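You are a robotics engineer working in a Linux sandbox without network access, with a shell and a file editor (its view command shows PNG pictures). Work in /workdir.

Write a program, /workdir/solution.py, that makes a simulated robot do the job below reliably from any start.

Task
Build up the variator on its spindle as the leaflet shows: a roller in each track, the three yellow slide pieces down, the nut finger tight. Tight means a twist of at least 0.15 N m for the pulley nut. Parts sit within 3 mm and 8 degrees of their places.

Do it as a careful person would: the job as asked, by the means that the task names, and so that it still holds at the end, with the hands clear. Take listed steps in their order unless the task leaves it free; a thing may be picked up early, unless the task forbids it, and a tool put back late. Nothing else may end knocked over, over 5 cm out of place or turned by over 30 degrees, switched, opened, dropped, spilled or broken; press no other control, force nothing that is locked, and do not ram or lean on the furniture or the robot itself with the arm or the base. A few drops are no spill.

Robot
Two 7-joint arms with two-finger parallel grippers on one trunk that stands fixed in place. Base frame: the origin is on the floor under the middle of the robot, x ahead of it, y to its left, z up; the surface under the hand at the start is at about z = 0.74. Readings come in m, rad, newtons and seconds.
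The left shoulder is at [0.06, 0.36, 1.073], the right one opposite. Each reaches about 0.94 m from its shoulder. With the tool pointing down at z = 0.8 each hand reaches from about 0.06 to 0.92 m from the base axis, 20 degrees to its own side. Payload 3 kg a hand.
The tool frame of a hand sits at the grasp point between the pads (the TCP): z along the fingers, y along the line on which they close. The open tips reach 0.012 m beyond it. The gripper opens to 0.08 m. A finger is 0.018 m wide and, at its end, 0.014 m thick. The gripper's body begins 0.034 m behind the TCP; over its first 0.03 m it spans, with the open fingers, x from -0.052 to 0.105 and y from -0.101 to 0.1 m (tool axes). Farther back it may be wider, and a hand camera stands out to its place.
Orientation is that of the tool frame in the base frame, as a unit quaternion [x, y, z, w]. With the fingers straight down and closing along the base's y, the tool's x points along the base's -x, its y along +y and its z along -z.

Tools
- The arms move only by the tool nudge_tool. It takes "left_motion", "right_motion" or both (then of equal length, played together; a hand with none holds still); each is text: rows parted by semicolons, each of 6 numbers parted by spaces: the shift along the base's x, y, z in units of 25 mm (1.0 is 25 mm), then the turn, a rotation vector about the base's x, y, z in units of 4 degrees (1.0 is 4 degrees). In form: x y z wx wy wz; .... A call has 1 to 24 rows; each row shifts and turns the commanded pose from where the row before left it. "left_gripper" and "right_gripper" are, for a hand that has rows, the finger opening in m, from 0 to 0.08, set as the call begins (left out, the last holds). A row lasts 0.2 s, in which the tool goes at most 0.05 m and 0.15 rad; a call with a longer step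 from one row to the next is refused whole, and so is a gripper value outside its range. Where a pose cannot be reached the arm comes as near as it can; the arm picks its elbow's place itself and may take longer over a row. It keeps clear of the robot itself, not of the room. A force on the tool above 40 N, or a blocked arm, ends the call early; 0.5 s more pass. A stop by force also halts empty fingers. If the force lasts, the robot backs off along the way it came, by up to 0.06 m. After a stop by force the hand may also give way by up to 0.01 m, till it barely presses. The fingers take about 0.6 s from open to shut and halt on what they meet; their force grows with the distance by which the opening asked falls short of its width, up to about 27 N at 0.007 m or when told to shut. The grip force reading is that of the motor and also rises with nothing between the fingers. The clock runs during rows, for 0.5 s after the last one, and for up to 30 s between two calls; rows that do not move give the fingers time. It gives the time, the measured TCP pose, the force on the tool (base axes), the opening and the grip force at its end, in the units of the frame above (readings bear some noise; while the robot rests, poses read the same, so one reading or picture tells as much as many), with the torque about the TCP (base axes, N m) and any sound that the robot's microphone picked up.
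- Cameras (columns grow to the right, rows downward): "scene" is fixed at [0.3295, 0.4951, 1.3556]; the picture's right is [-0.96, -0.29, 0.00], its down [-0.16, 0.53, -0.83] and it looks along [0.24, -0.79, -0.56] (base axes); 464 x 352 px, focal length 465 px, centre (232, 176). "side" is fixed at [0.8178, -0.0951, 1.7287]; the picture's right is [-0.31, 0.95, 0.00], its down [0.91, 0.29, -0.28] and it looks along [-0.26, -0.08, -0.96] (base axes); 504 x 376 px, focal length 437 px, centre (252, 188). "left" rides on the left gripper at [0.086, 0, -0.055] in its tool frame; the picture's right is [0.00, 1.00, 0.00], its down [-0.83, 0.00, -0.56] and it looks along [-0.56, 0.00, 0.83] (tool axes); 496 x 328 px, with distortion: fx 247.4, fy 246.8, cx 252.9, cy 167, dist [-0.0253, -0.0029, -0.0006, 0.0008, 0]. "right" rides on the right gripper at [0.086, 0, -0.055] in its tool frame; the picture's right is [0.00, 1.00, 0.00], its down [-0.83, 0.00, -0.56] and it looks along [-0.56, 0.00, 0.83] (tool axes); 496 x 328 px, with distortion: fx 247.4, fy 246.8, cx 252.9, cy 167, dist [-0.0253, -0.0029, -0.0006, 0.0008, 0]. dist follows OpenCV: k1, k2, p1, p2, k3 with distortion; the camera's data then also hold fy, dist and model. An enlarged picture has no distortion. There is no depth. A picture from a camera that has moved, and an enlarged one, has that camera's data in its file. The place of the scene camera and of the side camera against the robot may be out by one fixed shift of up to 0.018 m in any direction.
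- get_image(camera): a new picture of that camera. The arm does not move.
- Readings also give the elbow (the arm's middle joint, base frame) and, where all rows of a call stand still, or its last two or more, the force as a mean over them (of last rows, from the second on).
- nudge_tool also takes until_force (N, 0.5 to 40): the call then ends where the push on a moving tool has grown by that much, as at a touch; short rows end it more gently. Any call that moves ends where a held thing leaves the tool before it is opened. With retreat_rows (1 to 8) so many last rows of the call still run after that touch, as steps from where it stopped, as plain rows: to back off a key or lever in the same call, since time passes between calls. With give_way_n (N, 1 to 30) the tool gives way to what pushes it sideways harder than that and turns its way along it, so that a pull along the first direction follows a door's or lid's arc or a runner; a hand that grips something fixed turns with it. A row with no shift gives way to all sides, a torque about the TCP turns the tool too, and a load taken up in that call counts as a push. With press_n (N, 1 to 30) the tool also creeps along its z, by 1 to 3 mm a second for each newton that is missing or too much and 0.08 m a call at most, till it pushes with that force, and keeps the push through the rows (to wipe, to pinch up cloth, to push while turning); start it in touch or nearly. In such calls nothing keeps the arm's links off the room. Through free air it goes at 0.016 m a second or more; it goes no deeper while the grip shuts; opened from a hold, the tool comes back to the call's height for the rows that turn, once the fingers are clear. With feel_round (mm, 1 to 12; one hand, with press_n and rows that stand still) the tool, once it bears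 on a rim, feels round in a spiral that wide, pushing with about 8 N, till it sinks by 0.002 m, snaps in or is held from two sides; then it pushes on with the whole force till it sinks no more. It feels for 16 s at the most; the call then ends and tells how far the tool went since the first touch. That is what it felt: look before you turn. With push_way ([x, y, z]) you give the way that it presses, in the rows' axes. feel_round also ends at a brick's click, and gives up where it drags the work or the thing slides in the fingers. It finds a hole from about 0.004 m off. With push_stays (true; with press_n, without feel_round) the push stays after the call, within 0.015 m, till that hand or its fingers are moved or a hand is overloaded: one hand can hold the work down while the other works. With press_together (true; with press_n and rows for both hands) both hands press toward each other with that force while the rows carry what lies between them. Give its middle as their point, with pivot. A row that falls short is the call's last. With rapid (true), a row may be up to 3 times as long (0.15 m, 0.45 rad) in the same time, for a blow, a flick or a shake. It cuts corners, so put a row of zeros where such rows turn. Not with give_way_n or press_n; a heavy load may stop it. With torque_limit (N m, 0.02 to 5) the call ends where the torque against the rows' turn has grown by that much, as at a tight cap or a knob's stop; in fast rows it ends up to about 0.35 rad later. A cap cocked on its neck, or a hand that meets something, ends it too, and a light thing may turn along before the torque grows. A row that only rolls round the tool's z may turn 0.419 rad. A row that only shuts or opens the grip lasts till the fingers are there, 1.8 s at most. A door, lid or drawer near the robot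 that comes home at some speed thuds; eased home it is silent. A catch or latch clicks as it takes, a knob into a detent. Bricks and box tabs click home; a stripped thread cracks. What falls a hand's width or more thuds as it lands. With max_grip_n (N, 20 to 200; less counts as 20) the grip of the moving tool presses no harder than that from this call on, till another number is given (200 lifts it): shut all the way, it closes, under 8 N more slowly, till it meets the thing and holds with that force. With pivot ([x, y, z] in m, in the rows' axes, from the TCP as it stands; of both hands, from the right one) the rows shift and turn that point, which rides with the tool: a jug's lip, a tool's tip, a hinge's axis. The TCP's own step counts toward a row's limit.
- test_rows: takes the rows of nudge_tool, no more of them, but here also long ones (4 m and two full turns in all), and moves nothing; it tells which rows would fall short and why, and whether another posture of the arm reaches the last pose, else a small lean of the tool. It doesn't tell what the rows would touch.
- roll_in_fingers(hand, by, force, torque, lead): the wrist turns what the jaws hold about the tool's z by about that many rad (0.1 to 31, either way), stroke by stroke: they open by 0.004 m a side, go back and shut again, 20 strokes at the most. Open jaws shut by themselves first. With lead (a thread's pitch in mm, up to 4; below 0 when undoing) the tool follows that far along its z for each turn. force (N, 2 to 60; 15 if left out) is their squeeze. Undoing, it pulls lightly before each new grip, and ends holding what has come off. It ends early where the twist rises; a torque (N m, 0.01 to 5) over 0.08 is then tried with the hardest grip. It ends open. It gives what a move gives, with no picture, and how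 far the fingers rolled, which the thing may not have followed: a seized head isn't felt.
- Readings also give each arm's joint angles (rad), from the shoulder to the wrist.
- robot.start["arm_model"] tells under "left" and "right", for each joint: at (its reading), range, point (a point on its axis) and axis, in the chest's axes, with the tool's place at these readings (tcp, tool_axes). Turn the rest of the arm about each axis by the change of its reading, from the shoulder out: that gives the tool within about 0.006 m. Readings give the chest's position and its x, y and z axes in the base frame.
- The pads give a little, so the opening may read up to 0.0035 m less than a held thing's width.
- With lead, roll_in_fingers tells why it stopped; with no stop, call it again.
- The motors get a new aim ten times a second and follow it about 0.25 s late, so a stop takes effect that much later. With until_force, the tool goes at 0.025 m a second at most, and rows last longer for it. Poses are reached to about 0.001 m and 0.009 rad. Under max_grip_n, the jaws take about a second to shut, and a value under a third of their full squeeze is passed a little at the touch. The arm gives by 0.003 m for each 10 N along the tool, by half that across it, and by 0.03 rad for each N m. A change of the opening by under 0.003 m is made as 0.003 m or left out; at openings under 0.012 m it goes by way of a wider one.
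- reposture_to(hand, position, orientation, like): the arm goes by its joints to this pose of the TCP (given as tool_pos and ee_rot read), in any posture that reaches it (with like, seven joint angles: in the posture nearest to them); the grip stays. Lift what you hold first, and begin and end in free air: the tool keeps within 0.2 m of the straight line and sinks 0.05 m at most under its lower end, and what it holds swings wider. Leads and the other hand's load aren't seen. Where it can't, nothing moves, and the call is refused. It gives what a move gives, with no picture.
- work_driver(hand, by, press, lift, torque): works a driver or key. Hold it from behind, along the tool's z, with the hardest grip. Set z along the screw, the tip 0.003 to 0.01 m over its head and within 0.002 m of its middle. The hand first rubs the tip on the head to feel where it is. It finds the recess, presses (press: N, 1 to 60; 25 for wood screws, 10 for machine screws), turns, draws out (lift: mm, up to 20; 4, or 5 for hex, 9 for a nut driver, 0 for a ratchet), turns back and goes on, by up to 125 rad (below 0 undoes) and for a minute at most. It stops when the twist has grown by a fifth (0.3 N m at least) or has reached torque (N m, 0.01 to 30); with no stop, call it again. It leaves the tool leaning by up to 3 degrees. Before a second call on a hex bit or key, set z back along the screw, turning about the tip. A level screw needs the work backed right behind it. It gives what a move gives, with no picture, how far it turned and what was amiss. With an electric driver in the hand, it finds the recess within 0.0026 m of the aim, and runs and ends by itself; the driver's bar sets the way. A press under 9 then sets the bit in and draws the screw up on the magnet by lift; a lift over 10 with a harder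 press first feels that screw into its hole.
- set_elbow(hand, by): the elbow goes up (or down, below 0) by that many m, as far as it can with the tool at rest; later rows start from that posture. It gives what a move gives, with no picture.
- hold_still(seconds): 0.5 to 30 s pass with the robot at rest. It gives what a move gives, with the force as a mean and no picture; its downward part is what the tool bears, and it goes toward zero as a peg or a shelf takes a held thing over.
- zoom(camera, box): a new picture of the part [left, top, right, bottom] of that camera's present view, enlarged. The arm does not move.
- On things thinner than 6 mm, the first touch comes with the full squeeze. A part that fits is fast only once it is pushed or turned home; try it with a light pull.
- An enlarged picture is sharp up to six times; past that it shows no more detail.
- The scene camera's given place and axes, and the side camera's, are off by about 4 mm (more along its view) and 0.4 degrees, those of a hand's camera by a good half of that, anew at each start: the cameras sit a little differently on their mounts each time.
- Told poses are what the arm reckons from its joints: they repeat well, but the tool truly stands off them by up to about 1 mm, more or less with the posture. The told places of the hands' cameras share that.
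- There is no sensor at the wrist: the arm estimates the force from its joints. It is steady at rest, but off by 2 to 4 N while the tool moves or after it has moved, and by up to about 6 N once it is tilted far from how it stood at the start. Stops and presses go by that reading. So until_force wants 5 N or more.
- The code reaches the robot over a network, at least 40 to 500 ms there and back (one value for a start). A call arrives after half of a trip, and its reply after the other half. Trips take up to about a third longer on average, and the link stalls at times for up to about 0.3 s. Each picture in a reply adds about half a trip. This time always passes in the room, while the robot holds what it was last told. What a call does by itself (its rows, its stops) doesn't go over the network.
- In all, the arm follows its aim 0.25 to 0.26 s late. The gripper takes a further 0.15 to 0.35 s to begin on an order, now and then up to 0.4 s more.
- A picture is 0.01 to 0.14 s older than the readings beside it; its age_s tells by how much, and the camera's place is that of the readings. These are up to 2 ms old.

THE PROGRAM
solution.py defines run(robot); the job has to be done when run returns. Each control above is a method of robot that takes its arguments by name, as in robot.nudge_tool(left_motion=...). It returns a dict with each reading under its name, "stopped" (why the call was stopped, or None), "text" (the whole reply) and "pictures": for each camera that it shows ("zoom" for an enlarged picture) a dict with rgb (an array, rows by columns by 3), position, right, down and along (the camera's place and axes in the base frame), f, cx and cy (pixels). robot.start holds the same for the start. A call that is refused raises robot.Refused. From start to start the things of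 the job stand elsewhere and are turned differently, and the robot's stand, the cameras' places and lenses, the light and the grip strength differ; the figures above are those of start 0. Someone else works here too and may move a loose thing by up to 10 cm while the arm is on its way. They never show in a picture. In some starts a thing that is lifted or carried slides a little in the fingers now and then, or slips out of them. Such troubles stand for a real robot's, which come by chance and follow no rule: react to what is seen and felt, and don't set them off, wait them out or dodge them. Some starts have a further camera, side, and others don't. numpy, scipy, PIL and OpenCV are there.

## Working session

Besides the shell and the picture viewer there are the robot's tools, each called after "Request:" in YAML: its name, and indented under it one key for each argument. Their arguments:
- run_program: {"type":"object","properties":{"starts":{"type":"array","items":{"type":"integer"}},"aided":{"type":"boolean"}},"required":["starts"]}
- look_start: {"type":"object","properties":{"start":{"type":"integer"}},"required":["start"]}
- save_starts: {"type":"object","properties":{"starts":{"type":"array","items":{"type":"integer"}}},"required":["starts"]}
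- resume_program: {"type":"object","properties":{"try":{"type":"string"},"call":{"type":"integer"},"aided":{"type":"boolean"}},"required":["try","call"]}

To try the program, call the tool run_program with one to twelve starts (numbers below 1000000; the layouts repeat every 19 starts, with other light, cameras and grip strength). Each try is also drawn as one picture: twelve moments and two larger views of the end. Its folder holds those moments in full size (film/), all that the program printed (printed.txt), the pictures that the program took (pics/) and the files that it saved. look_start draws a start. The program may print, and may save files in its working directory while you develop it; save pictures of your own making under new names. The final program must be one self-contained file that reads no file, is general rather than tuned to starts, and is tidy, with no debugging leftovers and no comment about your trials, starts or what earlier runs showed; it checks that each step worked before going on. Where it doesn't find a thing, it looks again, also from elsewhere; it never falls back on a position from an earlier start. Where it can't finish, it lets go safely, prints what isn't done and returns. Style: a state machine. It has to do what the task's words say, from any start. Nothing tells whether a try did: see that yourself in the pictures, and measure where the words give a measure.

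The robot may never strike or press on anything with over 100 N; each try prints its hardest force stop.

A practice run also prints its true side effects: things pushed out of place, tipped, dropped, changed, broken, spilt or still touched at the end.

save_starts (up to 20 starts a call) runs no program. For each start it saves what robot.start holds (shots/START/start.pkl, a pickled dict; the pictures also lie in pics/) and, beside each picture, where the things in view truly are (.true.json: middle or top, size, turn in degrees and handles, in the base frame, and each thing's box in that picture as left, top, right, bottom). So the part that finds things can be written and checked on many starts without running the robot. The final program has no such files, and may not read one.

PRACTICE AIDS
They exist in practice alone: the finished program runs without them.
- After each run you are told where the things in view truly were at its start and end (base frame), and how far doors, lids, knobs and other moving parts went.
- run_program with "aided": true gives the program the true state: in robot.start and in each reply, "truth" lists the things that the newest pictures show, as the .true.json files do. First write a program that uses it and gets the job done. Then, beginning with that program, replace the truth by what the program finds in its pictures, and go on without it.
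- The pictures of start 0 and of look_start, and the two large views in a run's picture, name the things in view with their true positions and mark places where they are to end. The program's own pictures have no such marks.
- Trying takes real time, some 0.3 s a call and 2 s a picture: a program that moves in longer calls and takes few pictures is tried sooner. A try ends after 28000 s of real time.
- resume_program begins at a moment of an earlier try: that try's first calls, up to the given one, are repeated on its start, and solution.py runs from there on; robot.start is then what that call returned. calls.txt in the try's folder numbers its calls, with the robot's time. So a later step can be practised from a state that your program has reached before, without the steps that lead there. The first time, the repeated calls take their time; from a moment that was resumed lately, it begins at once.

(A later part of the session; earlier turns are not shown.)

```bash
cd /workdir; cat dev/p5_bench.py dev/p6_planner.py
```

```text
# ---------------------------------------------------------------- the bench

Board = namedtuple('Board', 'pose half_width')
BOARD_LEAN = 33 * DEG
BOARD_HEIGHT = 0.28
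LITTER_HEIGHT = 10 * MM
BERTH = 3 * MM
FAR = 0.05


def disc(radius):
    return cv2.getStructuringElement(cv2.MORPH_ELLIPSE, (2 * radius + 1, 2 * radius + 1))


def distance_to(mask):
    return cv2.distanceTransform(np.uint8(~mask), cv2.DIST_L2, 5) * MM


class Bench:
    """The fixture, the parts and what else stands about; its maps have cells of 1 mm, with rows along y."""
    CELLS = (660, 840)

    def __init__(self, fixture):
        self.fixture = fixture
        self.table = fixture[2, 3]
        self.corner = fixture[:3, 3] - (0.32, 0.42, 0)
        self.parts = []
        self.boards = []
        self.wall = -np.inf
        self.top = np.ones(self.CELLS[::-1], bool)
        self.litter = np.full(self.CELLS[::-1], FAR)
        self.free = self.litter

    def places(self, cells):
        cells = np.asarray(cells, float)
        return self.corner + np.concatenate([cells, 0 * cells[..., :1]], axis=-1) * MM

    def read(self, chart, points):
        cells = np.clip(np.round((points[..., :2] - self.corner[:2]) / MM).astype(int), 0, np.subtract(self.CELLS, 1))
        return chart[cells[..., 1], cells[..., 0]]

    def chart(self, views):
        """The paints in these pictures, laid out on the table."""
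        chart = np.full(self.CELLS[::-1], UNSEEN, np.uint8)
        for view in views:
            lens = np.array([[view.focal[0], 0, view.centre[0]], [0, view.focal[1], view.centre[1]], [0, 0, 1]])
            to_pixels = lens @ view.T[:3, :3].T @ np.c_[MM * X, MM * Y, self.corner - view.eye]
            piece = cv2.warpPerspective(view.paints, to_pixels, self.CELLS, borderValue=UNSEEN,
                                        flags=cv2.INTER_NEAREST | cv2.WARP_INVERSE_MAP)
            chart = np.where(piece == UNSEEN, chart, piece)
        return chart

    def shadow(self, eye, points, margin=3):
        """The cells that a thing with these corners hides from the eye."""
        rays = points - eye
        cells = ((eye + rays * ((self.table - eye[2]) / rays[:, 2:]))[:, :2] - self.corner[:2]) / MM
        mask = np.zeros(self.CELLS[::-1], np.uint8)
        cv2.fillConvexPoly(mask, cv2.convexHull(np.int32(np.round(cells))), 1)
        return cv2.dilate(mask, disc(margin)) > 0

    def explained(self, eye):
        """For each paint, the cells in which the things known so far show it to the eye."""
        beyond = ~self.top
        for board in self.boards:
            face = [(height * np.tan(BOARD_LEAN), side * board.half_width, height) for height in (0, 0.15) for side in (-1, 1)]
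            beyond = beyond | self.shadow(eye, carry(board.pose, face))
        cells = {GREY: beyond.copy(), GREEN: beyond.copy(), GOLD: beyond.copy()}
        shaft = np.linalg.norm(FIXTURE.corners[:, :2], axis=1) < 10 * MM
        base = FIXTURE.corners[:, 2] < 15 * MM
        for which in (shaft, base, ~shaft & ~base):
            cells[GREY] |= self.shadow(eye, carry(self.fixture, FIXTURE.corners[which]))
        for part in self.parts:
            corners = part.kind.shape.corners
            cells[GREY] |= self.shadow(eye, carry(part.pose, corners))
            core = self.shadow(eye, carry(part.pose, corners[np.linalg.norm(corners[:, :2], axis=1) < 17 * MM]))
            if part.kind is ROLLER:
                cells[GREEN] |= core
            if part.kind in (SHEAVE, SLIDE, NUT) or part.kind is ROLLER and not part.seated:
                cells[GOLD] |= core
        return cells

    def patches(self, chart, eye):
        """The patches of paint that nothing known explains: their places and the kinds they may be, big ones first."""
        left = {paint: np.uint8((chart == paint) & ~cells) for paint, cells in self.explained(eye).items()}
        width = distance_to(cv2.morphologyEx(left[GREY] | left[GOLD], cv2.MORPH_CLOSE, disc(9)) == 0)
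        while width.max() > 28 * MM:
            cell = np.unravel_index(np.argmax(width), width.shape)[::-1]
            yield self.places(cell), (SHEAVE, PLATE)
            cv2.circle(width, tuple(map(int, cell)), 70, 0, -1)
        for paint, kinds in ((GREEN, (ROLLER,)), (GOLD, (SLIDE, NUT)), (GREY, (BOSS, WASHER))):
            mask = cv2.morphologyEx(left[paint], cv2.MORPH_OPEN, disc(2 if paint == GOLD else 1))
            _, _, sizes, middles = cv2.connectedComponentsWithStats(cv2.morphologyEx(mask, cv2.MORPH_CLOSE, disc(3)))
            for area, middle in sorted(zip(sizes[:, cv2.CC_STAT_AREA], middles), key=lambda patch: -patch[0]):
                if 50 < area < 1800:
                    yield self.places(middle), kinds

    def outline_table(self, charts):
        """Finds the top of the table, the wall beside it and the feet of the leaflets that stand on it."""
        bare = cv2.morphologyEx(np.uint8(np.any([chart == MAT for chart in charts], axis=0)), cv2.MORPH_OPEN, disc(4))
        _, labels, sizes, _ = cv2.connectedComponentsWithStats(bare)
        bare = (bare > 0) & (sizes[labels, cv2.CC_STAT_AREA] > 5000)
        rows, columns = np.nonzero(bare)
        self.wall = self.corner[1] + np.percentile(rows, 0.2) * MM
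        top = np.zeros(bare.shape, np.uint8)
        cv2.fillConvexPoly(top, cv2.convexHull(np.int32(np.c_[columns, rows])), 1)
        rows = np.unique(rows)
        ends = self.places(np.c_[bare.shape[1] - np.argmax(bare[rows, ::-1], axis=1), rows])
        seen = np.any([chart != UNSEEN for chart in charts], axis=0)
        ends = ends[(ends[:, 0] > self.fixture[0, 3] + 0.08) & self.read(seen, ends + 10 * MM * X)]
        self.boards, open_ends = [], np.ones(len(ends), bool)
        while len(self.boards) < 3 and open_ends.sum() > 50:
            board, on_it = self.straightest(ends, open_ends)
            if on_it.sum() < 50:
                break
            self.boards.append(board)
            open_ends &= ~on_it
            foot = carry(board.pose, rectangle(0, 0.3, -board.half_width, board.half_width, 0))
            cv2.fillConvexPoly(top, np.int32((foot - self.corner)[:, :2] / MM), 0)
        self.top = top > 0

    @staticmethod
    def straightest(ends, open_ends):
        """The longest straight stretch among the far ends of the mat that no mat shows behind."""
        best = (None, np.zeros(len(ends), bool))
        for yaw in np.arange(-25, 25.1, 0.5) * DEG:
            depth = ends[:, 0] * np.cos(yaw) + ends[:, 1] * np.sin(yaw)
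            bins = np.round(depth[open_ends] / (2 * MM))
            values, counts = np.unique(bins, return_counts=True)
            foot = np.mean(depth[open_ends][np.abs(bins - values[np.argmax(counts)]) <= 1])
            near = open_ends & (np.abs(depth - foot) < 2 * MM)
            stretch = np.cumsum(depth > foot + 6 * MM)
            near &= stretch == np.argmax(np.bincount(stretch, near))
            if near.sum() > best[1].sum():
                first, last = ends[near][[0, -1]]
                best = Board(upright(*(first + last) / 2, yaw), np.linalg.norm(last - first) / 2 + 2 * MM), near
        return best

    def note_litter(self, sights):
        """Maps the low things that are no parts, and how far each cell is from them and from the table's edge."""
        charts = [chart for chart, _ in sights]
        bare = np.any([chart == MAT for chart in charts], axis=0)
        other = np.any([(chart == WOOD) | (chart != UNSEEN) & ~self.explained(eye)[GREY] for chart, eye in sights], axis=0)
        litter = cv2.morphologyEx(np.uint8(other & ~bare & self.top), cv2.MORPH_OPEN, disc(2)) > 0
        seen = np.any([chart != UNSEEN for chart in charts], axis=0)
        self.litter = distance_to(litter)
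        self.free = distance_to(litter | ~self.top | ~seen)

    def seated(self, kind):
        return [part for part in self.parts if part.seated and part.kind is kind]

    def loose(self, kind=None):
        return [part for part in self.parts if not part.seated and kind in (None, part.kind)]

    def missing(self, kind):
        return sum(part.kind is kind and (part.seated or part.score > BEYOND_DOUBT) for part in self.parts) < kind.count

    def add(self, part):
        """Notes a part; of two in one place, or of one too many, the less sure one is dropped."""
        twins = [other for other in self.parts if (other.kind is part.kind or not other.seated)
                 and np.linalg.norm(other.middle - part.middle) < 12 * MM]
        if any(twin.seated or twin.score >= part.score for twin in twins):
            return
        self.parts = [other for other in self.parts if other not in twins] + [part]
        if len(self.loose(part.kind) + self.seated(part.kind)) > part.kind.count:
            self.parts.remove(min(self.loose(part.kind), key=lambda other: other.score))

    def due(self):
        """The kind of part that the leaflet asks for next, or None."""
        return next((kind for kind in STEPS if len(self.seated(kind)) < kind.count), None)

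    def off_spindle(self, point):
        return np.linalg.norm(point[..., :2] - self.fixture[:2, 3], axis=-1)

    def levels(self, eye, place):
        """The heights on which a thing may lie that the eye sees in front of this place on the table."""
        deck = self.table + (64.5 if self.seated(PLATE) else 47 if self.seated(SHEAVE) else 25) * MM
        over_deck = eye + (place - eye) * (deck + 8 * MM - eye[2]) / (place[2] - eye[2])
        return [self.table] + [deck] * bool(self.off_spindle(over_deck) < 60 * MM)

    def seats(self, kind):
        """The poses in which a part of this kind would sit right; the leaflet has one guide rib toward the robot."""
        sheave = self.seated(SHEAVE)
        centre = sheave[0].pose if sheave and kind.seat[0] else self.fixture
        first = (yaw_of(sheave[0].pose) if sheave else np.pi) + (30 * DEG if kind is ROLLER else 0)
        count = {ROLLER: 6, SHEAVE: 3, PLATE: 3, SLIDE: 3}.get(kind, 12)
        return np.array([upright(*centre[:2, 3], self.table + kind.seat[1] * MM, first + 2 * np.pi * k / count)
                         @ pose(kind.seat[0] * MM * X) for k in range(count)])

    def free_seats(self, part):
        others = [other for other in self.parts if other.kind is part.kind and other is not part]
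        seats = self.seats(part.kind)
        return seats[[all(np.linalg.norm(seat[:2, 3] - other.pose[:2, 3]) > 12 * MM for other in others) for seat in seats]]

    def own_seat(self, part):
        """The seat that is nearest to a part."""
        seats = self.seats(part.kind)
        return seats[np.argmin(np.linalg.norm(seats[:, :3, 3] - part.pose[:3, 3], axis=1))]

    def nearly_seated(self, part):
        miss = part.middle - carry(self.own_seat(part), part.kind.shape.middle)
        return np.linalg.norm(miss[:2]) < 6 * MM and abs(miss[2]) < 14 * MM and part.kind.askew(part.pose) < 25 * DEG

    def posts(self, parts):
        fixed = np.array(FIXTURE_POSTS) * MM
        places = carry(self.fixture, fixed[:, (0, 1, 4)])
        return np.concatenate([np.c_[places[:, :2], fixed[:, 2:4], places[:, 2]]] + [part.posts() for part in parts])

    def obstacles(self, without=None):
        return self.posts([part for part in self.parts if part is not without])

    def obstacles_at_its_turn(self, part):
        """What will stand about when this part is due, with the variator as high as it gets."""
        later = STEPS[STEPS.index(part.kind):]
        others = [other for other in self.loose() if other is not part and other.kind in later]
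        variator = [*self.fixture[:2, 3], 0, 55 * MM, self.table + (73 * MM if later[0] not in (BOSS, SHEAVE) else 0)]
        return np.vstack([self.posts(others), variator])

    def clearance(self, points, posts):
        """For each set of points in a stack: its least distance from the posts, the leaflets and the wall."""
        x, y, z = np.moveaxis(np.float32(points), -1, 0)
        least = np.minimum(y - np.float32(self.wall + BERTH), FAR)
        for board in self.boards:
            depth, side, height = np.moveaxis(np.float32(carry(inverse(board.pose), points)), -1, 0)
            outside = [height * np.sin(BOARD_LEAN) - depth * np.cos(BOARD_LEAN), np.abs(side) - board.half_width,
                       height - BOARD_HEIGHT]
            least = np.minimum(least, np.linalg.norm(np.maximum(outside, 0), axis=0) - BERTH)
        for px, py, inner, outer, top in np.float32(posts):
            near = (z < top + FAR) & (np.abs(x - px) < outer + FAR) & (np.abs(y - py) < outer + FAR)
            radius = np.hypot(x[near] - px, y[near] - py)
            aside = np.maximum(np.maximum(radius - outer, inner - radius), 0)
            least[near] = np.minimum(least[near], np.hypot(aside, np.maximum(z[near] - top, 0)))
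        return least.min(axis=-1)

    def litter_clearance(self, points):
        above = np.maximum(points[..., 2] - self.table - LITTER_HEIGHT, 0)
        return np.hypot(self.read(self.litter, points), above).min(axis=-1)


# ---------------------------------------------------------------- choosing grasps, places, viewpoints and routes

Grasp = namedtuple('Grasp', 'cost part pose tool width direct')
HOVER = 62 * MM
SPARE = 10 * MM
MARGIN = 14 * MM
EASY = 25
DETOUR = 45
PITCHES = np.arange(-35, 51, 5) * DEG
SKEWS = np.array([-28, -14, 14, 28]) * DEG
LIFTS = np.array([0, 15, 30, 50, 75, 100, 130, 170, 220]) * MM
YAWS = np.arange(0, 360, 15) * DEG
NOTHING = np.zeros((0, 3))


def lacking(value, enough):
    """By how many mm a distance falls short."""
    return np.maximum(enough - value / MM, 0)


class Planner:
    """Weighs the ways in which the hand can do a thing; costs are in points, and lower is better."""

    def __init__(self, arm, bench):
        self.arm, self.bench, self.chain = arm, bench, arm.chain

    def room(self, tools, gap, posts, load=NOTHING, aloft=False):
        """The hand's least distance from everything; the table counts for its tips and its load only when aloft."""
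        low = np.concatenate([both_fingers(TIP_SKIN, gap), load])
        points = carry(tools, np.concatenate([low, both_fingers(SHANK_SKIN, gap), ARM_SKIN]))
        heights = points[..., 2] - self.bench.table
        floor = heights.min(1) - LITTER_HEIGHT if aloft else heights[:, len(low):].min(1) - 3 * MM
        return np.minimum(self.bench.clearance(points, posts), floor)

    def sight(self, tools, point, posts):
        """How far the line from the camera to a point passes from everything."""
        rays = (tools @ self.arm.mount)[:, :3, 3] - point
        return self.bench.clearance(point + unit(rays)[:, None] * np.arange(16, 130, 4)[:, None] * MM, posts)

    def workable(self, tools):
        """The postures at these poses, and whether the arm can come straight down to each from above."""
        angles, fine = self.chain.solve(np.concatenate([tools, raised(tools, HOVER)]))
        low, high = np.split(angles, 2)
        return low, np.logical_and(*np.split(fine, 2)) & (np.abs(high - low).max(1) < 0.7)

    def rate(self, part, poses, tools, grip, posts, direct):
        """The possible ones among these grasps of a part, each with its cost."""
        width = grip.width * MM
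        tips = both_fingers(TIP_SKIN, width + SPARE)
        lift = np.maximum(self.bench.table + 0.3 * MM - carry(tools, tips)[..., 2].min(1), 0)
        tools = raised(tools, lift)
        angles, fine = self.workable(tools)
        fine &= lift <= max(grip.bite - 1, 0) * MM
        if not fine.any():
            return []
        poses, tools, angles = poses[fine], tools[fine], angles[fine]
        room = self.room(tools, width + SPARE, posts)
        cost = 0.5 * lacking(room, 10) ** 2 + 8 * lacking(self.bench.litter_clearance(carry(tools, tips)), 3)
        cost += 0.3 * tilt_of(tools @ DOWN) / DEG + 30 * np.abs(tools[:, 2, 1]) + 2 * np.abs(angles - self.arm.angles).max(1)
        cost += lacking(self.sight(raised(tools, HOVER), part.middle, posts), 8) + DETOUR * (not direct)
        for missed in part.missed:
            cost += 25 * (np.linalg.norm(difference(tools, missed) / np.repeat([10 * MM, 25 * DEG], 3), axis=1) < 1)
        return [Grasp(cost[k], part, poses[k], tools[k], width, direct) for k in np.flatnonzero(room > 1.2 * MM)]

    def direct_grasps(self, part, posts):
        """The grasps with which the part can be fitted at once."""
        kind, grip = part.kind, part.kind.grips[0]
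        if kind.askew(part.pose) > 40 * DEG:
            return []
        place = np.multiply(grip.centre, MM) + (TIP - grip.bite * MM) * UP
        holds = np.array([frame(place, [np.cross(UP, axis), axis, -UP]) for axis in grip.axes])
        if kind.seat[0]:
            holds = np.array([hold for hold in holds if self.chain.solve(self.bench.free_seats(part) @ hold)[1].any()])
        twins = [np.eye(4)]
        if kind is ROLLER:
            twins = [pose(turn=yaw * UP) @ pose(turn=roll * DEG * Y) for yaw in (0, np.pi) for roll in range(-30, 31, 10)]
        poses = np.repeat(kind.plainest(part.pose) @ np.array(twins), len(holds), axis=0)
        return self.rate(part, poses, poses @ np.tile(holds, (len(twins), 1, 1)), grip, posts, True) if len(holds) else []

    def fetching_grasps(self, part, posts, skews=(0,)):
        """The best grasps with which the part can be set down elsewhere; skews turn the fingers off its faces."""
        kind, place, grasps = part.kind, part.kind.plainest(part.pose), []
        pitches = PITCHES[np.abs(PITCHES) < 31 * DEG] if kind in (SHEAVE, PLATE) else PITCHES
        for grip, skew in itertools.product(kind.grips[kind is ROLLER:], skews):
            tools = []
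            for axis in np.array(grip.axes) @ (upright(0, 0, 0, skew) @ place)[:3, :3].T:
                if abs(axis[2]) < 0.15 and not (skew and len(grip.axes) > 6):
                    up = unit(UP - axis[2] * axis)
                    centre = carry(place, np.multiply(grip.centre, MM)) + (TIP + (0.5 - grip.bite) * MM) * up
                    tools += list(frame(centre, [np.cross(up, axis), axis, -up]) @ pose(turn=np.outer(pitches, Y)))
            if tools:
                across = np.ptp(carry(place, kind.shape.corners) @ tools[0][:3, 1]) / MM if skew else grip.width
                poses = np.tile(place, (len(tools), 1, 1))
                grasps += self.rate(part, poses, np.array(tools), grip._replace(width=across), posts, False)
        rated = [grasp._replace(cost=grasp.cost + self.settings(part, inverse(grasp.tool) @ place, grasp.width)[1][0])
                 for grasp in sorted(grasps, key=lambda grasp: grasp.cost)[:120]]
        return [grasp for grasp in rated if np.isfinite(grasp.cost)]

    def best_grasp(self, parts, fetch=False, at_its_turn=False):
        """The cheapest grasp of any of these parts, or None; with fetch, one for setting it aside."""
        posts = self.bench.obstacles_at_its_turn if at_its_turn else self.bench.obstacles
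        grasps = [] if fetch else [grasp for part in parts for grasp in self.direct_grasps(part, posts(part))]
        if all(grasp.cost > DETOUR for grasp in grasps):
            grasps += [grasp for part in parts for grasp in self.fetching_grasps(part, posts(part))]
        if all(grasp.cost > DETOUR + EASY for grasp in grasps) and not at_its_turn:
            grasps += [grasp._replace(cost=grasp.cost + EASY)
                       for part in parts for grasp in self.fetching_grasps(part, posts(part), SKEWS)]
        return min(grasps, key=lambda grasp: grasp.cost, default=None)

    def settings(self, part, held, width):
        """Tool poses that set a held part down at the origin, with their costs, best first."""
        kind = part.kind
        exact = np.arctan2(*kind.up(DOWN @ held)[::2])
        tools = pointing_down((0, 0, 0)) @ pose(turn=np.outer(np.r_[PITCHES, -exact], Y))
        low = np.concatenate([carry(held, kind.skin), TIP_SKIN])
        shift = -carry(tools @ held, kind.shape.middle[None])[:, 0]
        shift[:, 2] = -carry(tools, low)[..., 2].min(1)
        tools = pose(shift) @ tools
        off = kind.askew(tools @ held) / DEG
        if kind.askew(part.pose) > 135 * DEG:
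            off = np.maximum(off - 90, 0)
        fall = carry(tools @ held, kind.skin)[..., 2].min(1)
        cost = 0.8 * off + 0.2 * tilt_of(tools @ DOWN) / DEG + 2 * fall / MM
        cost[(off > kind.tipping) | (carry(tools, PALM.corners)[..., 2].min(1) < 4 * MM)] = np.inf
        order = np.argsort(cost)
        return tools[order], cost[order]

    def clear_spots(self, part, posts, avoid):
        """Places on the table where a part may stand, the most promising ones first and well apart."""
        bench, radius = self.bench, part.kind.shape.radius
        spots = bench.places(np.mgrid[0:bench.CELLS[0]:10, 0:bench.CELLS[1]:10].reshape(2, -1).T)
        edge = bench.read(bench.free, spots) - min(radius, 55 * MM)
        round_about = bench.clearance(spots[:, None] + ring(min(radius, 55 * MM), 5 * MM, 16), posts)
        cost = lacking(edge, 25) + lacking(round_about, 35) + 0.5 * lacking(bench.off_spindle(spots), 150)
        cost += 0.3 * lacking(0.12 - np.abs(np.linalg.norm((spots - self.chain.shoulder)[:, :2], axis=1) - 0.53), 0)
        cost += 30 * np.linalg.norm(spots - part.middle, axis=1) + 0.3 * lacking(spots[:, 1] - bench.wall, 130)
        cost[(edge < 2 * MM) | (round_about < 4 * MM)] = np.inf
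        for spot in avoid:
            cost[np.linalg.norm((spots - spot)[:, :2], axis=1) < 30 * MM] = np.inf
        for _ in range(16):
            if np.isfinite(cost.min()):
                spot = spots[np.argmin(cost)]
                cost[np.linalg.norm(spots - spot, axis=1) < 35 * MM] = np.inf
                yield spot

    def putting_down(self, part, held, width, avoid):
        """The tool pose that sets a held part where it can best be taken again, or None."""
        kind, posts, best = part.kind, self.bench.obstacles(part), (np.inf, None)
        settings, costs = self.settings(part, held, width)
        count = min(3, np.isfinite(costs).sum())
        if not count:
            return None
        settings = (pose(turn=np.outer(YAWS, UP))[:, None] @ settings[:count]).reshape(-1, 4, 4)
        for spot in self.clear_spots(part, posts, avoid):
            tools = pose(spot) @ settings
            angles, fine = self.workable(tools)
            if not fine.any():
                continue
            tools, room = tools[fine], self.room(tools[fine], width + SPARE, posts)
            cost = np.tile(costs[:count], len(YAWS))[fine] - costs[0] + lacking(room, 12) ** 2
            cost += 8 * lacking(self.bench.litter_clearance(carry(tools, np.r_[PALM.corners, both_fingers(TIP_SKIN, width + SPARE)])), 5)
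            cost += np.abs(angles[fine] - self.arm.angles).max(1) + np.where(room > 3 * MM, 0, np.inf)
            for k in np.argsort(cost)[:5]:
                then = Part(kind, kind.at_rest(tools[k] @ held, self.bench.table))
                later = np.concatenate([posts, self.bench.obstacles_at_its_turn(part)])
                grasps = self.direct_grasps(then, later) or self.fetching_grasps(then, later)
                total = cost[k] + min((grasp.cost - DETOUR * (kind.askew(then.pose) > 1) for grasp in grasps), default=200)
                if total < best[0]:
                    best = total, tools[k]
                if total < EASY:
                    return tools[k]
        return best[1]

    def viewpoint(self, part, unlike=None):
        """A tool pose with a clear view of a part, the present one if it will do; unlike is an eye to keep away from."""
        point, posts, mount = part.middle, self.bench.obstacles(part), self.arm.mount
        nearest = 0.13 + part.kind.shape.radius
        tools = [pointing_down((0, 0, 0), yaw, pitch * DEG) for yaw in YAWS[::2] for pitch in (-20, 0, 20)]
        tools = [pose(point - carry(tool @ mount, distance * Z)) @ tool for tool in tools for distance in (nearest, nearest + 0.06)]
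        tools = np.array([self.arm.aim] + tools)
        angles, fine = self.chain.solve(tools)
        cameras = tools @ mount
        x, y, z = np.einsum('nij,ni->jn', cameras[:, :3, :3], point - cameras[:, :3, 3])
        fine[0] = (abs(x[0]) < 0.6 * z[0] and abs(y[0] + 0.1 * z[0]) < 0.36 * z[0] and z[0] < nearest + 0.08)
        cost = 2 * lacking(self.sight(tools, point, posts), 8) + 2 * np.abs(angles - self.arm.angles).max(1)
        cost[1:] += 5 + 0.1 * tilt_of(tools[1:] @ DOWN) / DEG + 50 * (z[1:] - nearest)
        if unlike is not None:
            cost += 60 * np.maximum(unit(cameras[:, :3, 3] - point) @ unit(unlike - point) - 0.8, 0) / 0.2
        for k in np.argsort(np.where(fine, cost, np.inf))[:fine.sum()]:
            if k == 0 or self.room(tools[[k]], self.arm.gap, self.bench.obstacles(), aloft=True)[0] > MARGIN:
                return tools[k]
        raise Setback(f'there is no place from which to see the {part.kind.name}')

    def corners(self, end, posts, load):
        """The poses over this one, or else over and beside it, that leave room to swing; with their postures."""
        gap = self.arm.gap
        for aside in np.vstack([np.zeros(3), ring(20 * MM, 0, 8), ring(40 * MM, 0, 8)]):
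            tools = pose(aside) @ raised(end, LIFTS[1:] if aside.any() else LIFTS)
            angles, fine = self.chain.solve(tools)
            fine[0] |= np.allclose(tools[0], self.arm.aim)
            fine = np.logical_and.accumulate(fine) & (self.room(tools, gap, posts, load, True) > MARGIN)
            ways = [pose(np.outer((0.3, 0.6), tool[:3, 3] - end[:3, 3])) @ end for tool in tools]
            found = [(tools[k], angles[k]) for k in np.flatnonzero(fine)
                     if not aside.any() or self.room(ways[k], gap, posts, load, True).min() > 2 * MM]
            if found:
                return found
        return []

    def route(self, start, target, posts, load):
        """The lowest clear way: straight up, over by the joints, straight down. Gives its two corners and a posture."""
        pairs = itertools.product(self.corners(start, posts, load), self.corners(target, posts, load))
        for (first, leave), (second, arrive) in sorted(pairs, key=lambda pair: pair[0][0][2, 3] + pair[1][0][2, 3]):
            count = int(np.sum(np.abs(arrive - leave) * (0.7, 0.7, 0.5, 0.5, 0.3, 0.3, 0.12)) / (12 * MM)) + 3
            path = self.chain.forward(np.linspace(leave, arrive, count))[0]
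            if self.room(path, self.arm.gap, posts, load, True).min() > MARGIN - 1 * MM:
                return first, second, arrive
        return None
```

```bash
cd /workdir; cat dev/p7_job.py
```

```text
# ---------------------------------------------------------------- the job

TABLE = 0.74
OVERVIEWS = [((0.52, -0.24, 1.04), 10), ((0.45, -0.10, 1.08), 10), ((0.45, -0.38, 1.08), 10), ((0.58, -0.24, 1.10), 0)]
CALIBRATION_VIEWS = [(0.05, 0.21, 0), (-0.05, 0.21, 0), (0, 0.13, -60), (0, 0.13, 0), (0, 0.13, 60), (0, 0.13, 120),
                     (0, 0.13, 180), (0, 0.21, 150), (0, 0.21, 60)]
SURVEY_VIEWS = [((-0.08, -0.04, 0.29), 0, 15), ((0, -0.04, 0.29), 0, 0), ((0.03, 0, 0.27), 180, 15),
                ((0.05, 0.15, 0.27), 0, 10), ((0.05, -0.17, 0.27), 0, 10), ((-0.06, 0.15, 0.29), 60, 10)]
THREAD_PITCH = 1.25
TWIST = 0.3
MOST_SETBACKS = 40
MOST_GRASPS = 60


class Job:
    """The state machine: each state is a method that gives the next state, and a Setback leads to recover."""

    def __init__(self, robot):
        self.arm, self.other_arm = Arm(robot, 'right'), Arm(robot, 'left')
        self.bench = self.planner = None
        self.grasp = self.part = self.held = self.seat = None
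        self.calibrated = False
        self.cleared, self.inspected, self.spots_taken = set(), set(), []
        self.setbacks = self.grasps = self.looks = self.vain_surveys = 0

    def run(self):
        state = self.make_way
        while state:
            try:
                state = state()
            except Setback as setback:
                print(f'{state.__name__}: {setback}')
                self.setbacks += 1
                state = self.recover if self.setbacks < MOST_SETBACKS else self.give_up

    # ------------------------------------------------ moving and looking

    def travel(self, target):
        """Takes the hand, and what it holds, clear of everything to a pose."""
        arm, bench = self.arm, self.bench
        load = carry(self.held, self.part.kind.skin) if arm.held_gap else NOTHING
        posts = bench.obstacles(self.part if arm.held_gap else None)
        step = difference(arm.aim, target)
        if np.linalg.norm(step[:3]) < 15 * MM and np.linalg.norm(step[3:]) < 6 * DEG:
            return arm.move(target) if step.any() else None
        routes = [self.planner.route(arm.aim, target, posts, load)]
        if not routes[0]:
            above = pointing_down(bench.fixture[:3, 3] + (0, 0, 0.24), 30 * DEG)
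            routes = [self.planner.route(arm.aim, above, posts, load), self.planner.route(above, target, posts, load)]
        if not all(routes):
            raise Setback('there is no clear way for the hand')
        for first, second, angles in routes:
            if first[2, 3] > arm.aim[2, 3] + 1 * MM:
                arm.move(first)
            arm.swing(second, angles)
        if arm.aim[2, 3] > target[2, 3] + 1 * MM and arm.creep(target):
            raise Setback('the hand touched something on its way down')
        return None

    def picture(self, shape, T, margin, target=None):
        """An enlarged picture of a shape, which knows what may stand in front of it; target is the part that it is."""
        view = self.arm.look_at(carry(T, shape.corners), margin)
        in_hand = self.part if self.arm.held_gap else None
        view.screens += [(FIXTURE, self.bench.fixture)]
        view.screens += [(part.kind.shape, view.tool @ self.held if part is in_hand else part.pose)
                         for part in self.bench.parts if part is not target and (part.seated or part is in_hand)]
        return view

    def observe(self, part, margin, unlike=None):
        self.travel(self.planner.viewpoint(part, unlike))
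        return self.picture(part.kind.shape, part.pose, margin, part)

    def identify(self, eye, place, kinds):
        """Enlarges a patch of the survey and adds the part that it shows, if that is one not yet known."""
        bench, found = self.bench, []
        size = max(kind.shape.radius for kind in kinds)
        view = self.arm.look_at(place + ring(size, 0, 8), 18 * MM)
        view.screens += [(FIXTURE, bench.fixture)] + [(part.kind.shape, part.pose) for part in bench.parts if part.seated]
        for level in bench.levels(eye, place):
            for kind in kinds:
                point = view.on_level(view.project(place), level + np.ptp(kind.shape.corners[:, 2]) * 0.65)[0]
                fit, on_table = recognise(view, kind, point, level, bench.table, 10 * MM + size / 5)
                if fit.score > SURE:
                    found.append(Part(kind, fit.pose, on_table=on_table, score=fit.score))
        if found:
            bench.add(max(found, key=lambda part: part.score))

    def see_in_hand(self):
        """Measures how the part sits in the fingers."""
        kind = self.part.kind
        view = self.picture(kind.shape, self.arm.tool @ self.held, 7 * MM, self.part)
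        tilts = [0] if kind.spin is Y else [0, 8, -8, 18, -18, 30, -30]
        guesses = [view.tool @ pose(TIP / 2 * Z, tilt * DEG * Y) @ pose(-TIP / 2 * Z) @ self.held for tilt in tilts]
        fit = best_fit(view, kind.shape, guesses, 8 * MM, (4, 0.5, 4, 1, 10, 3), view.tool[:3, :3], kind.spin)
        if fit.score < SURE:
            return False
        self.held = inverse(view.tool) @ fit.pose
        return True

    def see_sheave(self):
        """Measures the sheave anew, as it turns freely on the boss."""
        sheave = self.bench.seated(SHEAVE)[0]
        shape = RIBS if self.bench.seated(PLATE) else SHEAVE.shape
        view = self.picture(SHEAVE.shape, sheave.pose, 3 * MM, sheave)
        for turns in ([0, 3, -3], range(-57, 60, 6)):
            guesses = [sheave.pose @ pose(turn=turn * DEG * UP) for turn in turns]
            fit = best_fit(view, shape, guesses, 1.5 * MM, (1, 1, 0.01, 0.01, 0.01, 3), tries=2)
            if fit.score > SURE + 0.05 and self.bench.off_spindle(fit.pose[:3, 3]) < 2.5 * MM:
                sheave.pose = fit.pose
                return

    def sits_right(self, part, view):
        """Measures a part at its seat, and marks it as seated, as loose or as gone."""
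        kind, bench = part.kind, self.bench
        seat = bench.own_seat(part)
        start = upright(*seat[:3, 3], yaw_of(seat if kind.seat[0] else part.pose))
        if kind.seat[0]:
            turns = [np.zeros(3)] + [15 * DEG * axis for axis in ([X, -X] if kind is ROLLER else [X, -X, Y, -Y])]
        else:
            turns = np.outer(np.arange(0, kind.period or 1, 10) * DEG, UP)
        guesses = [raised(start, height * MM) @ pose(turn=turn)
                   for height in np.arange(0, kind.entry + 1, 4 + kind.entry / 6) for turn in turns]
        fit = best_fit(view, kind.shape, guesses, 3 * MM, (3, 3, 3, 3, 3, 5), spin=kind.spin)
        fit = max(fit, refine([view], kind.shape, start, LEVEL, spin=kind.spin), key=lambda fit: fit.score)
        if fit.score < SURE:
            bench.parts.remove(part)
            part.seated = False
            return False
        middle = carry(fit.pose, kind.shape.middle)
        ray = unit(middle - view.eye)
        miss = middle - carry(start, kind.shape.middle)
        along = np.clip(-miss @ ray, -1 * MM, 1 * MM)
        turn = wrapped(yaw_of(fit.pose) - yaw_of(seat), kind.period * DEG) if kind in (ROLLER, PLATE, SLIDE) else 0
        part.pose, part.on_table = pose(along * ray) @ fit.pose, False
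        part.seated = np.linalg.norm(miss + along * ray) < 2.2 * MM and max(kind.askew(fit.pose), abs(turn)) < 7 * DEG
        if part.seated:
            part.pose = upright(*seat[:3, 3], yaw_of(fit.pose))
        return part.seated

    def let_go(self, width):
        self.arm.open_to(self.arm.gap + width)
        self.arm.move(raised(self.arm.aim, HOVER))

    # ------------------------------------------------ getting to know the bench

    def make_way(self):
        self.other_arm.move(pointing_down((0.30, 0.28, 1.06)), 30 * MM)
        return self.find_spindle

    def find_spindle(self):
        arm = self.arm
        for position, pitch in OVERVIEWS:
            overview = pointing_down(position, 0, pitch * DEG)
            arm.swing(overview, arm.chain.solve(overview[None])[0][0])
            view = arm.look()
            places = view.on_level(np.mgrid[0.1:0.91:0.08, 0.08:0.7:0.1].reshape(2, -1).T * (view.width, view.height), TABLE)
            rough = sorted((slide_over(view, FIXTURE, upright(*place), 45 * MM) for place in places), key=lambda fit: -fit.score)
            for guess in rough[:5]:
                close = arm.look_at(carry(guess.pose, FIXTURE.corners), 20 * MM)
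                guesses = [guess.pose @ pose(turn=turn * DEG * UP) for turn in range(-40, 50, 10)]
                fit = best_fit(close, FIXTURE, guesses, 12 * MM, (10, 10, 3, 0.1, 0.1, 5))
                if fit.score > 0.45:
                    around = view.project(carry(fit.pose, np.concatenate([ring(r * MM, 0) for r in range(80, 180, 10)])))
                    arm.mat_tint = np.median(view.sample(view.tint(), around[view.inside(around)][None])[0], axis=0)
                    self.bench = Bench(upright(*fit.pose[:3, 3], yaw_of(fit.pose)))
                    self.planner = Planner(arm, self.bench)
                    return self.calibrate
        print('the spindle is nowhere to be seen')
        return self.give_up

    def calibrate(self):
        arm, fixture, views = self.arm, self.bench.fixture, []
        arm.open_to(30 * MM)
        for aside, height, yaw in CALIBRATION_VIEWS:
            self.travel(pointing_down(fixture[:3, 3] + (0, aside, height), yaw * DEG))
            views.append(arm.look_at(carry(fixture, FIXTURE.corners)))
            arm.learn_mount(views[-1])
        self.travel(pointing_down(fixture[:3, 3] + SURVEY_VIEWS[0][0]))
        fingers = arm.look_at(np.concatenate([carry(place, PAD.corners) for place in arm.finger_poses(arm.tool)]))
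        fingers.screens = []
        mount_error, fit = calibrate(views, [(fingers, arm.finger_poses(fingers.tool))], fixture, arm.mount_error)
        if fit.score < SURE:
            raise Setback('the pictures of the fixture do not agree')
        arm.mount_error, self.calibrated = mount_error, True
        self.bench = Bench(fit.pose)
        self.planner = Planner(arm, self.bench)
        return self.survey

    def survey(self):
        """Finds all loose parts anew, from more and more sides while one is missing."""
        bench, sights = self.bench, []
        for offset, yaw, pitch in SURVEY_VIEWS:
            if len(sights) >= 2 and not any(bench.missing(kind) for kind in STEPS):
                break
            self.travel(pointing_down(bench.fixture[:3, 3] + offset, yaw * DEG, pitch * DEG))
            views = self.arm.look_over()
            sights.append((bench.chart(views), views[0].eye))
            if len(sights) == 1:
                bench.parts = [part for part in bench.parts if part.seated]
            if len(sights) <= 2:
                bench.outline_table([chart for chart, _ in sights])
            tried = []
            while len(tried) < 30:
                patch = next(((place, kinds) for place, kinds in bench.patches(*sights[-1]) if any(map(bench.missing, kinds))
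                              and all(np.linalg.norm(place - other) > 4 * MM for other in tried)), None)
                if not patch:
                    break
                tried.append(patch[0])
                self.identify(views[0].eye, *patch)
        bench.note_litter(sights)
        self.spots_taken = []
        self.vain_surveys = 0 if bench.loose(bench.due()) else self.vain_surveys + 1
        return self.choose

    # ------------------------------------------------ one part

    def choose(self):
        """Decides which part to take next, and how."""
        bench, planner, kind = self.bench, self.planner, self.bench.due()
        if kind in (PLATE, None) and kind not in self.inspected:
            return self.inspect
        if kind is None:
            return self.finish
        parts = bench.loose(kind)
        if not parts and self.vain_surveys < 2:
            return self.survey
        for part in parts:
            if bench.nearly_seated(part) and part.rechecks < 2 and kind is not NUT:
                part.rechecks += 1
                self.part = part
                return self.press_home if kind.seat[0] else self.check
        self.grasp, self.looks = None, 0
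        if kind is SHEAVE:
            self.grasp = self.in_the_way()
        self.grasp = self.grasp or planner.best_grasp(parts)
        if not self.grasp:
            near = [other for other in bench.loose() for part in parts if other is not part
                    and np.linalg.norm(other.middle - part.middle) < other.kind.shape.radius + 60 * MM]
            self.grasp = planner.best_grasp(near, fetch=True)
        if not self.grasp or self.grasps >= MOST_GRASPS:
            print(f'the {kind.name} ' + ('cannot be taken' if parts else 'is nowhere to be seen'))
            return self.give_up
        self.part = self.grasp.part
        return self.approach

    def in_the_way(self):
        """A grasp for a part that the variator would shut in, and that can still be moved; or None."""
        for part in self.bench.loose():
            if part.kind is not SHEAVE and self.bench.off_spindle(part.middle) < 0.17 and part not in self.cleared:
                later = self.planner.best_grasp([part], at_its_turn=True)
                if not later or later.cost > DETOUR + EASY:
                    now = self.planner.best_grasp([part], fetch=True)
                    if now and (not later or now.cost < later.cost - 5):
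                        return now
                self.cleared.add(part)
        return None

    def approach(self):
        """Hovers over the part, measures it from there and plans the grasp anew."""
        arm, bench, part, kind = self.arm, self.bench, self.part, self.part.kind
        self.travel(raised(self.grasp.tool, HOVER))
        view = self.observe(part, 12 * MM)
        level = bench.table if part.on_table else carry(part.pose, kind.shape.corners)[:, 2].min()
        fit, on_table = recognise(view, kind, part.middle, level, bench.table, 12 * MM, [part.pose])
        if fit.score < SURE:
            bench.parts.remove(part)
            raise Setback(f'the {kind.name} is not where it was')
        moved = np.linalg.norm(carry(fit.pose, kind.shape.middle) - part.middle)
        part.pose, part.on_table = fit.pose, on_table
        if not on_table:
            part.pose = refine([view, self.observe(part, 8 * MM, view.eye)], kind.shape, fit.pose, FREE, spin=kind.spin).pose
        before = self.grasp
        self.grasp = self.planner.best_grasp([part], fetch=kind is not bench.due())
        self.looks += 1
        if not self.grasp:
            return self.choose
        elsewhere = moved > 6 * MM or np.linalg.norm(difference(before.tool, self.grasp.tool)[3:]) > 40 * DEG
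        return self.approach if elsewhere and on_table and self.looks < 3 else self.take

    def take(self):
        arm, bench, part, kind, grasp = self.arm, self.bench, self.part, self.part.kind, self.grasp
        self.grasps += 1
        part.missed.append(grasp.tool)
        self.travel(raised(grasp.tool, HOVER))
        arm.open_to(grasp.width + SPARE)
        arm.settle(raised(grasp.tool, HOVER), (0, 0, 0))
        on_the_mat = carry(grasp.tool, both_fingers(TIP_SKIN, grasp.width))[:, 2].min() < bench.table + 1.2 * MM
        arm.creep(raised(arm.aim, -HOVER - 2.5 * MM * on_the_mat))
        if arm.tool[2, 3] > grasp.tool[2, 3] + 1.5 * MM:
            raise Setback(f'the hand met something above the {kind.name}')
        self.held = planned = inverse(arm.tool) @ grasp.pose
        if not self.see_in_hand() or np.linalg.norm(difference(planned, self.held)[:2] / (3 * MM, 4 * MM)) > 1:
            raise Setback(f'the {kind.name} is not between the fingers')
        arm.open_to(0)
        if not (min(grip.width for grip in kind.grips) - 3.5) * MM < arm.gap < grasp.width + 1.2 * MM:
            gap = arm.gap
            arm.open_to(grasp.width + SPARE)
            raise Setback(f'the fingers shut to {gap / MM:.1f} mm on the {kind.name}')
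        self.held, arm.held_gap, self.seat = planned, arm.gap, None
        self.held[1, 3] -= carry(planned, np.multiply(kind.grips[0].centre, MM))[1] * grasp.direct
        part.missed.pop()
        part.rechecks = 0
        if kind is NUT and grasp.direct and bench.off_spindle(part.middle) < 3 * MM:
            return self.tighten
        arm.move(raised(arm.aim, 30 * MM), 5 * MM)
        return self.fit if grasp.direct else self.set_aside

    def set_aside(self):
        """Sets the held part down where it can be taken better."""
        arm, part, kind = self.arm, self.part, self.part.kind
        self.see_in_hand()
        tool = self.planner.putting_down(part, self.held, arm.gap, self.spots_taken)
        if tool is None:
            print(f'there is no place to set the {kind.name} down')
            return self.give_up
        self.spots_taken.append(carry(tool @ self.held, kind.shape.middle))
        self.travel(raised(tool, 30 * MM))
        arm.creep(raised(tool, -3 * MM))
        if arm.tool[2, 3] > tool[2, 3] + 5 * MM:
            raise Setback(f'the {kind.name} met something above the table')
        part.pose, part.on_table = kind.at_rest(arm.tool @ self.held, self.bench.table), True
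        self.cleared.add(part)
        self.let_go(SPARE)
        print(f'set the {kind.name} aside')
        return self.choose

    def nearest_seat(self):
        """The free seat to which the hand can take the held part with the least turn, or None."""
        seats = self.bench.free_seats(self.part)
        angles, fine = self.planner.workable(seats @ inverse(self.held))
        turn = np.abs(angles[:, 6] - (self.arm.angles[6] if self.part.kind.seat[0] else 0))
        return seats[np.argmin(np.where(fine, turn, np.inf))] if fine.any() else None

    def fit(self):
        """Carries the part over its seat, measures both, and lowers it till it bears."""
        arm, bench, part, kind = self.arm, self.bench, self.part, self.part.kind
        self.seat = self.nearest_seat()
        if self.seat is None:
            return self.set_aside
        taken = self.held
        self.travel(raised(self.seat @ inverse(taken), (kind.entry + 22) * MM))
        for _ in range(3):
            if not self.see_in_hand():
                raise Setback(f'the {kind.name} does not show in the fingers')
            shift = difference(taken, self.held)
            if np.linalg.norm(shift[:3]) > (2 if kind is ROLLER else 3.5) * MM or np.linalg.norm(shift[3:5]) > 6 * DEG:
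                raise Setback(f'the {kind.name} sits {np.linalg.norm(shift[:3]) / MM:.1f} mm and '
                              f'{np.linalg.norm(shift[3:]) / DEG:.0f} degrees off in the fingers')
            if kind.seat[0]:
                self.see_sheave()
                seats = bench.free_seats(part)
                self.seat = seats[np.argmin(np.linalg.norm(seats[:, :3, 3] - self.seat[:3, 3], axis=1))]
            elif kind is not PLATE:
                self.seat = upright(*self.seat[:3, 3], yaw_of(arm.tool @ self.held))
            tool = self.seat @ inverse(self.held)
            arm.move(raised(tool, arm.aim[2, 3] - tool[2, 3]))
            over = raised(tool, (kind.entry + 3) * MM)
            if not arm.creep(over):
                arm.settle(over, self.held[:3, 3])
                arm.creep(raised(arm.aim, -(kind.entry + 6) * MM))
            height = arm.tool[2, 3] - tool[2, 3]
            if height < kind.drop * MM:
                part.pose = self.seat
                if kind is NUT:
                    return self.tighten
                self.let_go(4 * MM if kind is ROLLER else 8 * MM)
                return self.check
            print(f'the {kind.name} stopped {height / MM:.1f} mm above its seat')
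            arm.move(raised(arm.aim, (kind.entry + 22) * MM - height), 5 * MM)
        raise Setback(f'the {kind.name} does not go down')

    def check(self):
        part = self.part
        self.seat = None
        if not self.sits_right(part, self.observe(part, 6 * MM + part.kind.entry * MM / 4)):
            raise Setback(f'the {part.kind.name} does not sit right')
        print(f'fitted the {part.kind.name}')
        return self.choose

    def press_home(self):
        """Presses lightly with the fingertips on a part that has caught on its way down."""
        arm, kind = self.arm, self.part.kind
        place = (kind.grips[0].centre[0] * MM, 0, kind.shape.corners[:, 2].max() + TIP)
        tools = self.bench.own_seat(self.part) @ np.array([pointing_down(place, yaw) for yaw in (np.pi, 0)])
        tool = tools[np.argmax(self.planner.workable(tools)[1])]
        self.travel(raised(tool, HOVER))
        arm.open_to(4 * MM)
        arm.creep(raised(tool, -2 * MM))
        arm.move(raised(arm.aim, HOVER))
        return self.check

    def tighten(self):
        """Screws the nut down stroke by stroke, till two tries in a row end at the twist asked for."""
        arm, nut, firm = self.arm, self.part, 0
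        arm.held_gap, self.seat = None, None
        for _ in range(8):
            stop = arm.call('roll_in_fingers', hand='right', by=25, force=15, torque=TWIST, lead=THREAD_PITCH)
            if not self.sits_right(nut, self.picture(NUT.shape, nut.pose, 10 * MM, nut)) and nut not in self.bench.parts:
                break
            firm = firm + 1 if stop and 'torque asked for' in stop else 0
            if firm == 2 and nut.seated:
                arm.move(raised(arm.aim, HOVER))
                print('tightened the nut')
                return self.choose
            if firm == 2:
                arm.call('roll_in_fingers', hand='right', by=-4, force=30, lead=-THREAD_PITCH)
                firm = 0
        nut.seated = False
        arm.open_to(NUT.grips[0].width * MM + SPARE)
        raise Setback('the nut does not screw down')

    def inspect(self):
        """Looks at the rollers once more before the plate covers them, and at all that shows at the end."""
        bench, due = self.bench, self.bench.due()
        for part in [part for kind in ((ROLLER,) if due else (PLATE, SLIDE, WASHER, NUT)) for part in bench.seated(kind)]:
            view = self.observe(part, 6 * MM)
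            if part is bench.seated(part.kind)[0] and part.kind.seat[0]:
                self.see_sheave()
            if not self.sits_right(part, view):
                raise Setback(f'the {part.kind.name} no longer sits right')
        self.inspected.add(due)
        return self.choose

    # ------------------------------------------------ setbacks and the end

    def recover(self):
        arm = self.arm
        if not self.calibrated:
            return self.find_spindle
        if arm.aim[2, 3] < self.bench.table + 0.15:
            arm.play(arm.line(raised(arm.aim, 30 * MM), 5 * MM))
        if arm.held_gap:
            return self.set_aside
        if self.seat is not None:
            self.part.pose, self.seat = self.seat, None
            if self.sits_right(self.part, self.observe(self.part, 20 * MM)):
                return self.choose
        on_variator = self.part in self.bench.loose() and self.bench.off_spindle(self.part.middle) < 55 * MM
        return self.choose if on_variator and len(self.part.missed) < 2 else self.survey

    def give_up(self):
        arm = self.arm
        try:
            if arm.held_gap:
                arm.creep(raised(arm.aim, self.bench.table - arm.aim[2, 3]))
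                self.let_go(SPARE)
        except Setback as setback:
            print(f'give_up: {setback}')
        return self.finish

    def finish(self):
        bench = self.bench
        try:
            if bench:
                self.travel(pointing_down(bench.fixture[:3, 3] + (-0.02, 0, 0.2)))
                self.picture(SHEAVE.shape, bench.seats(SHEAVE)[0], 20 * MM)
        except Setback as setback:
            print(f'finish: {setback}')
        undone = [kind.name for kind in STEPS if not bench or len(bench.seated(kind)) < kind.count]
        print('not fitted: ' + ', '.join(undone) if undone else 'the variator is built up and the nut is tight')


def run(robot):
    Job(robot).run()
```

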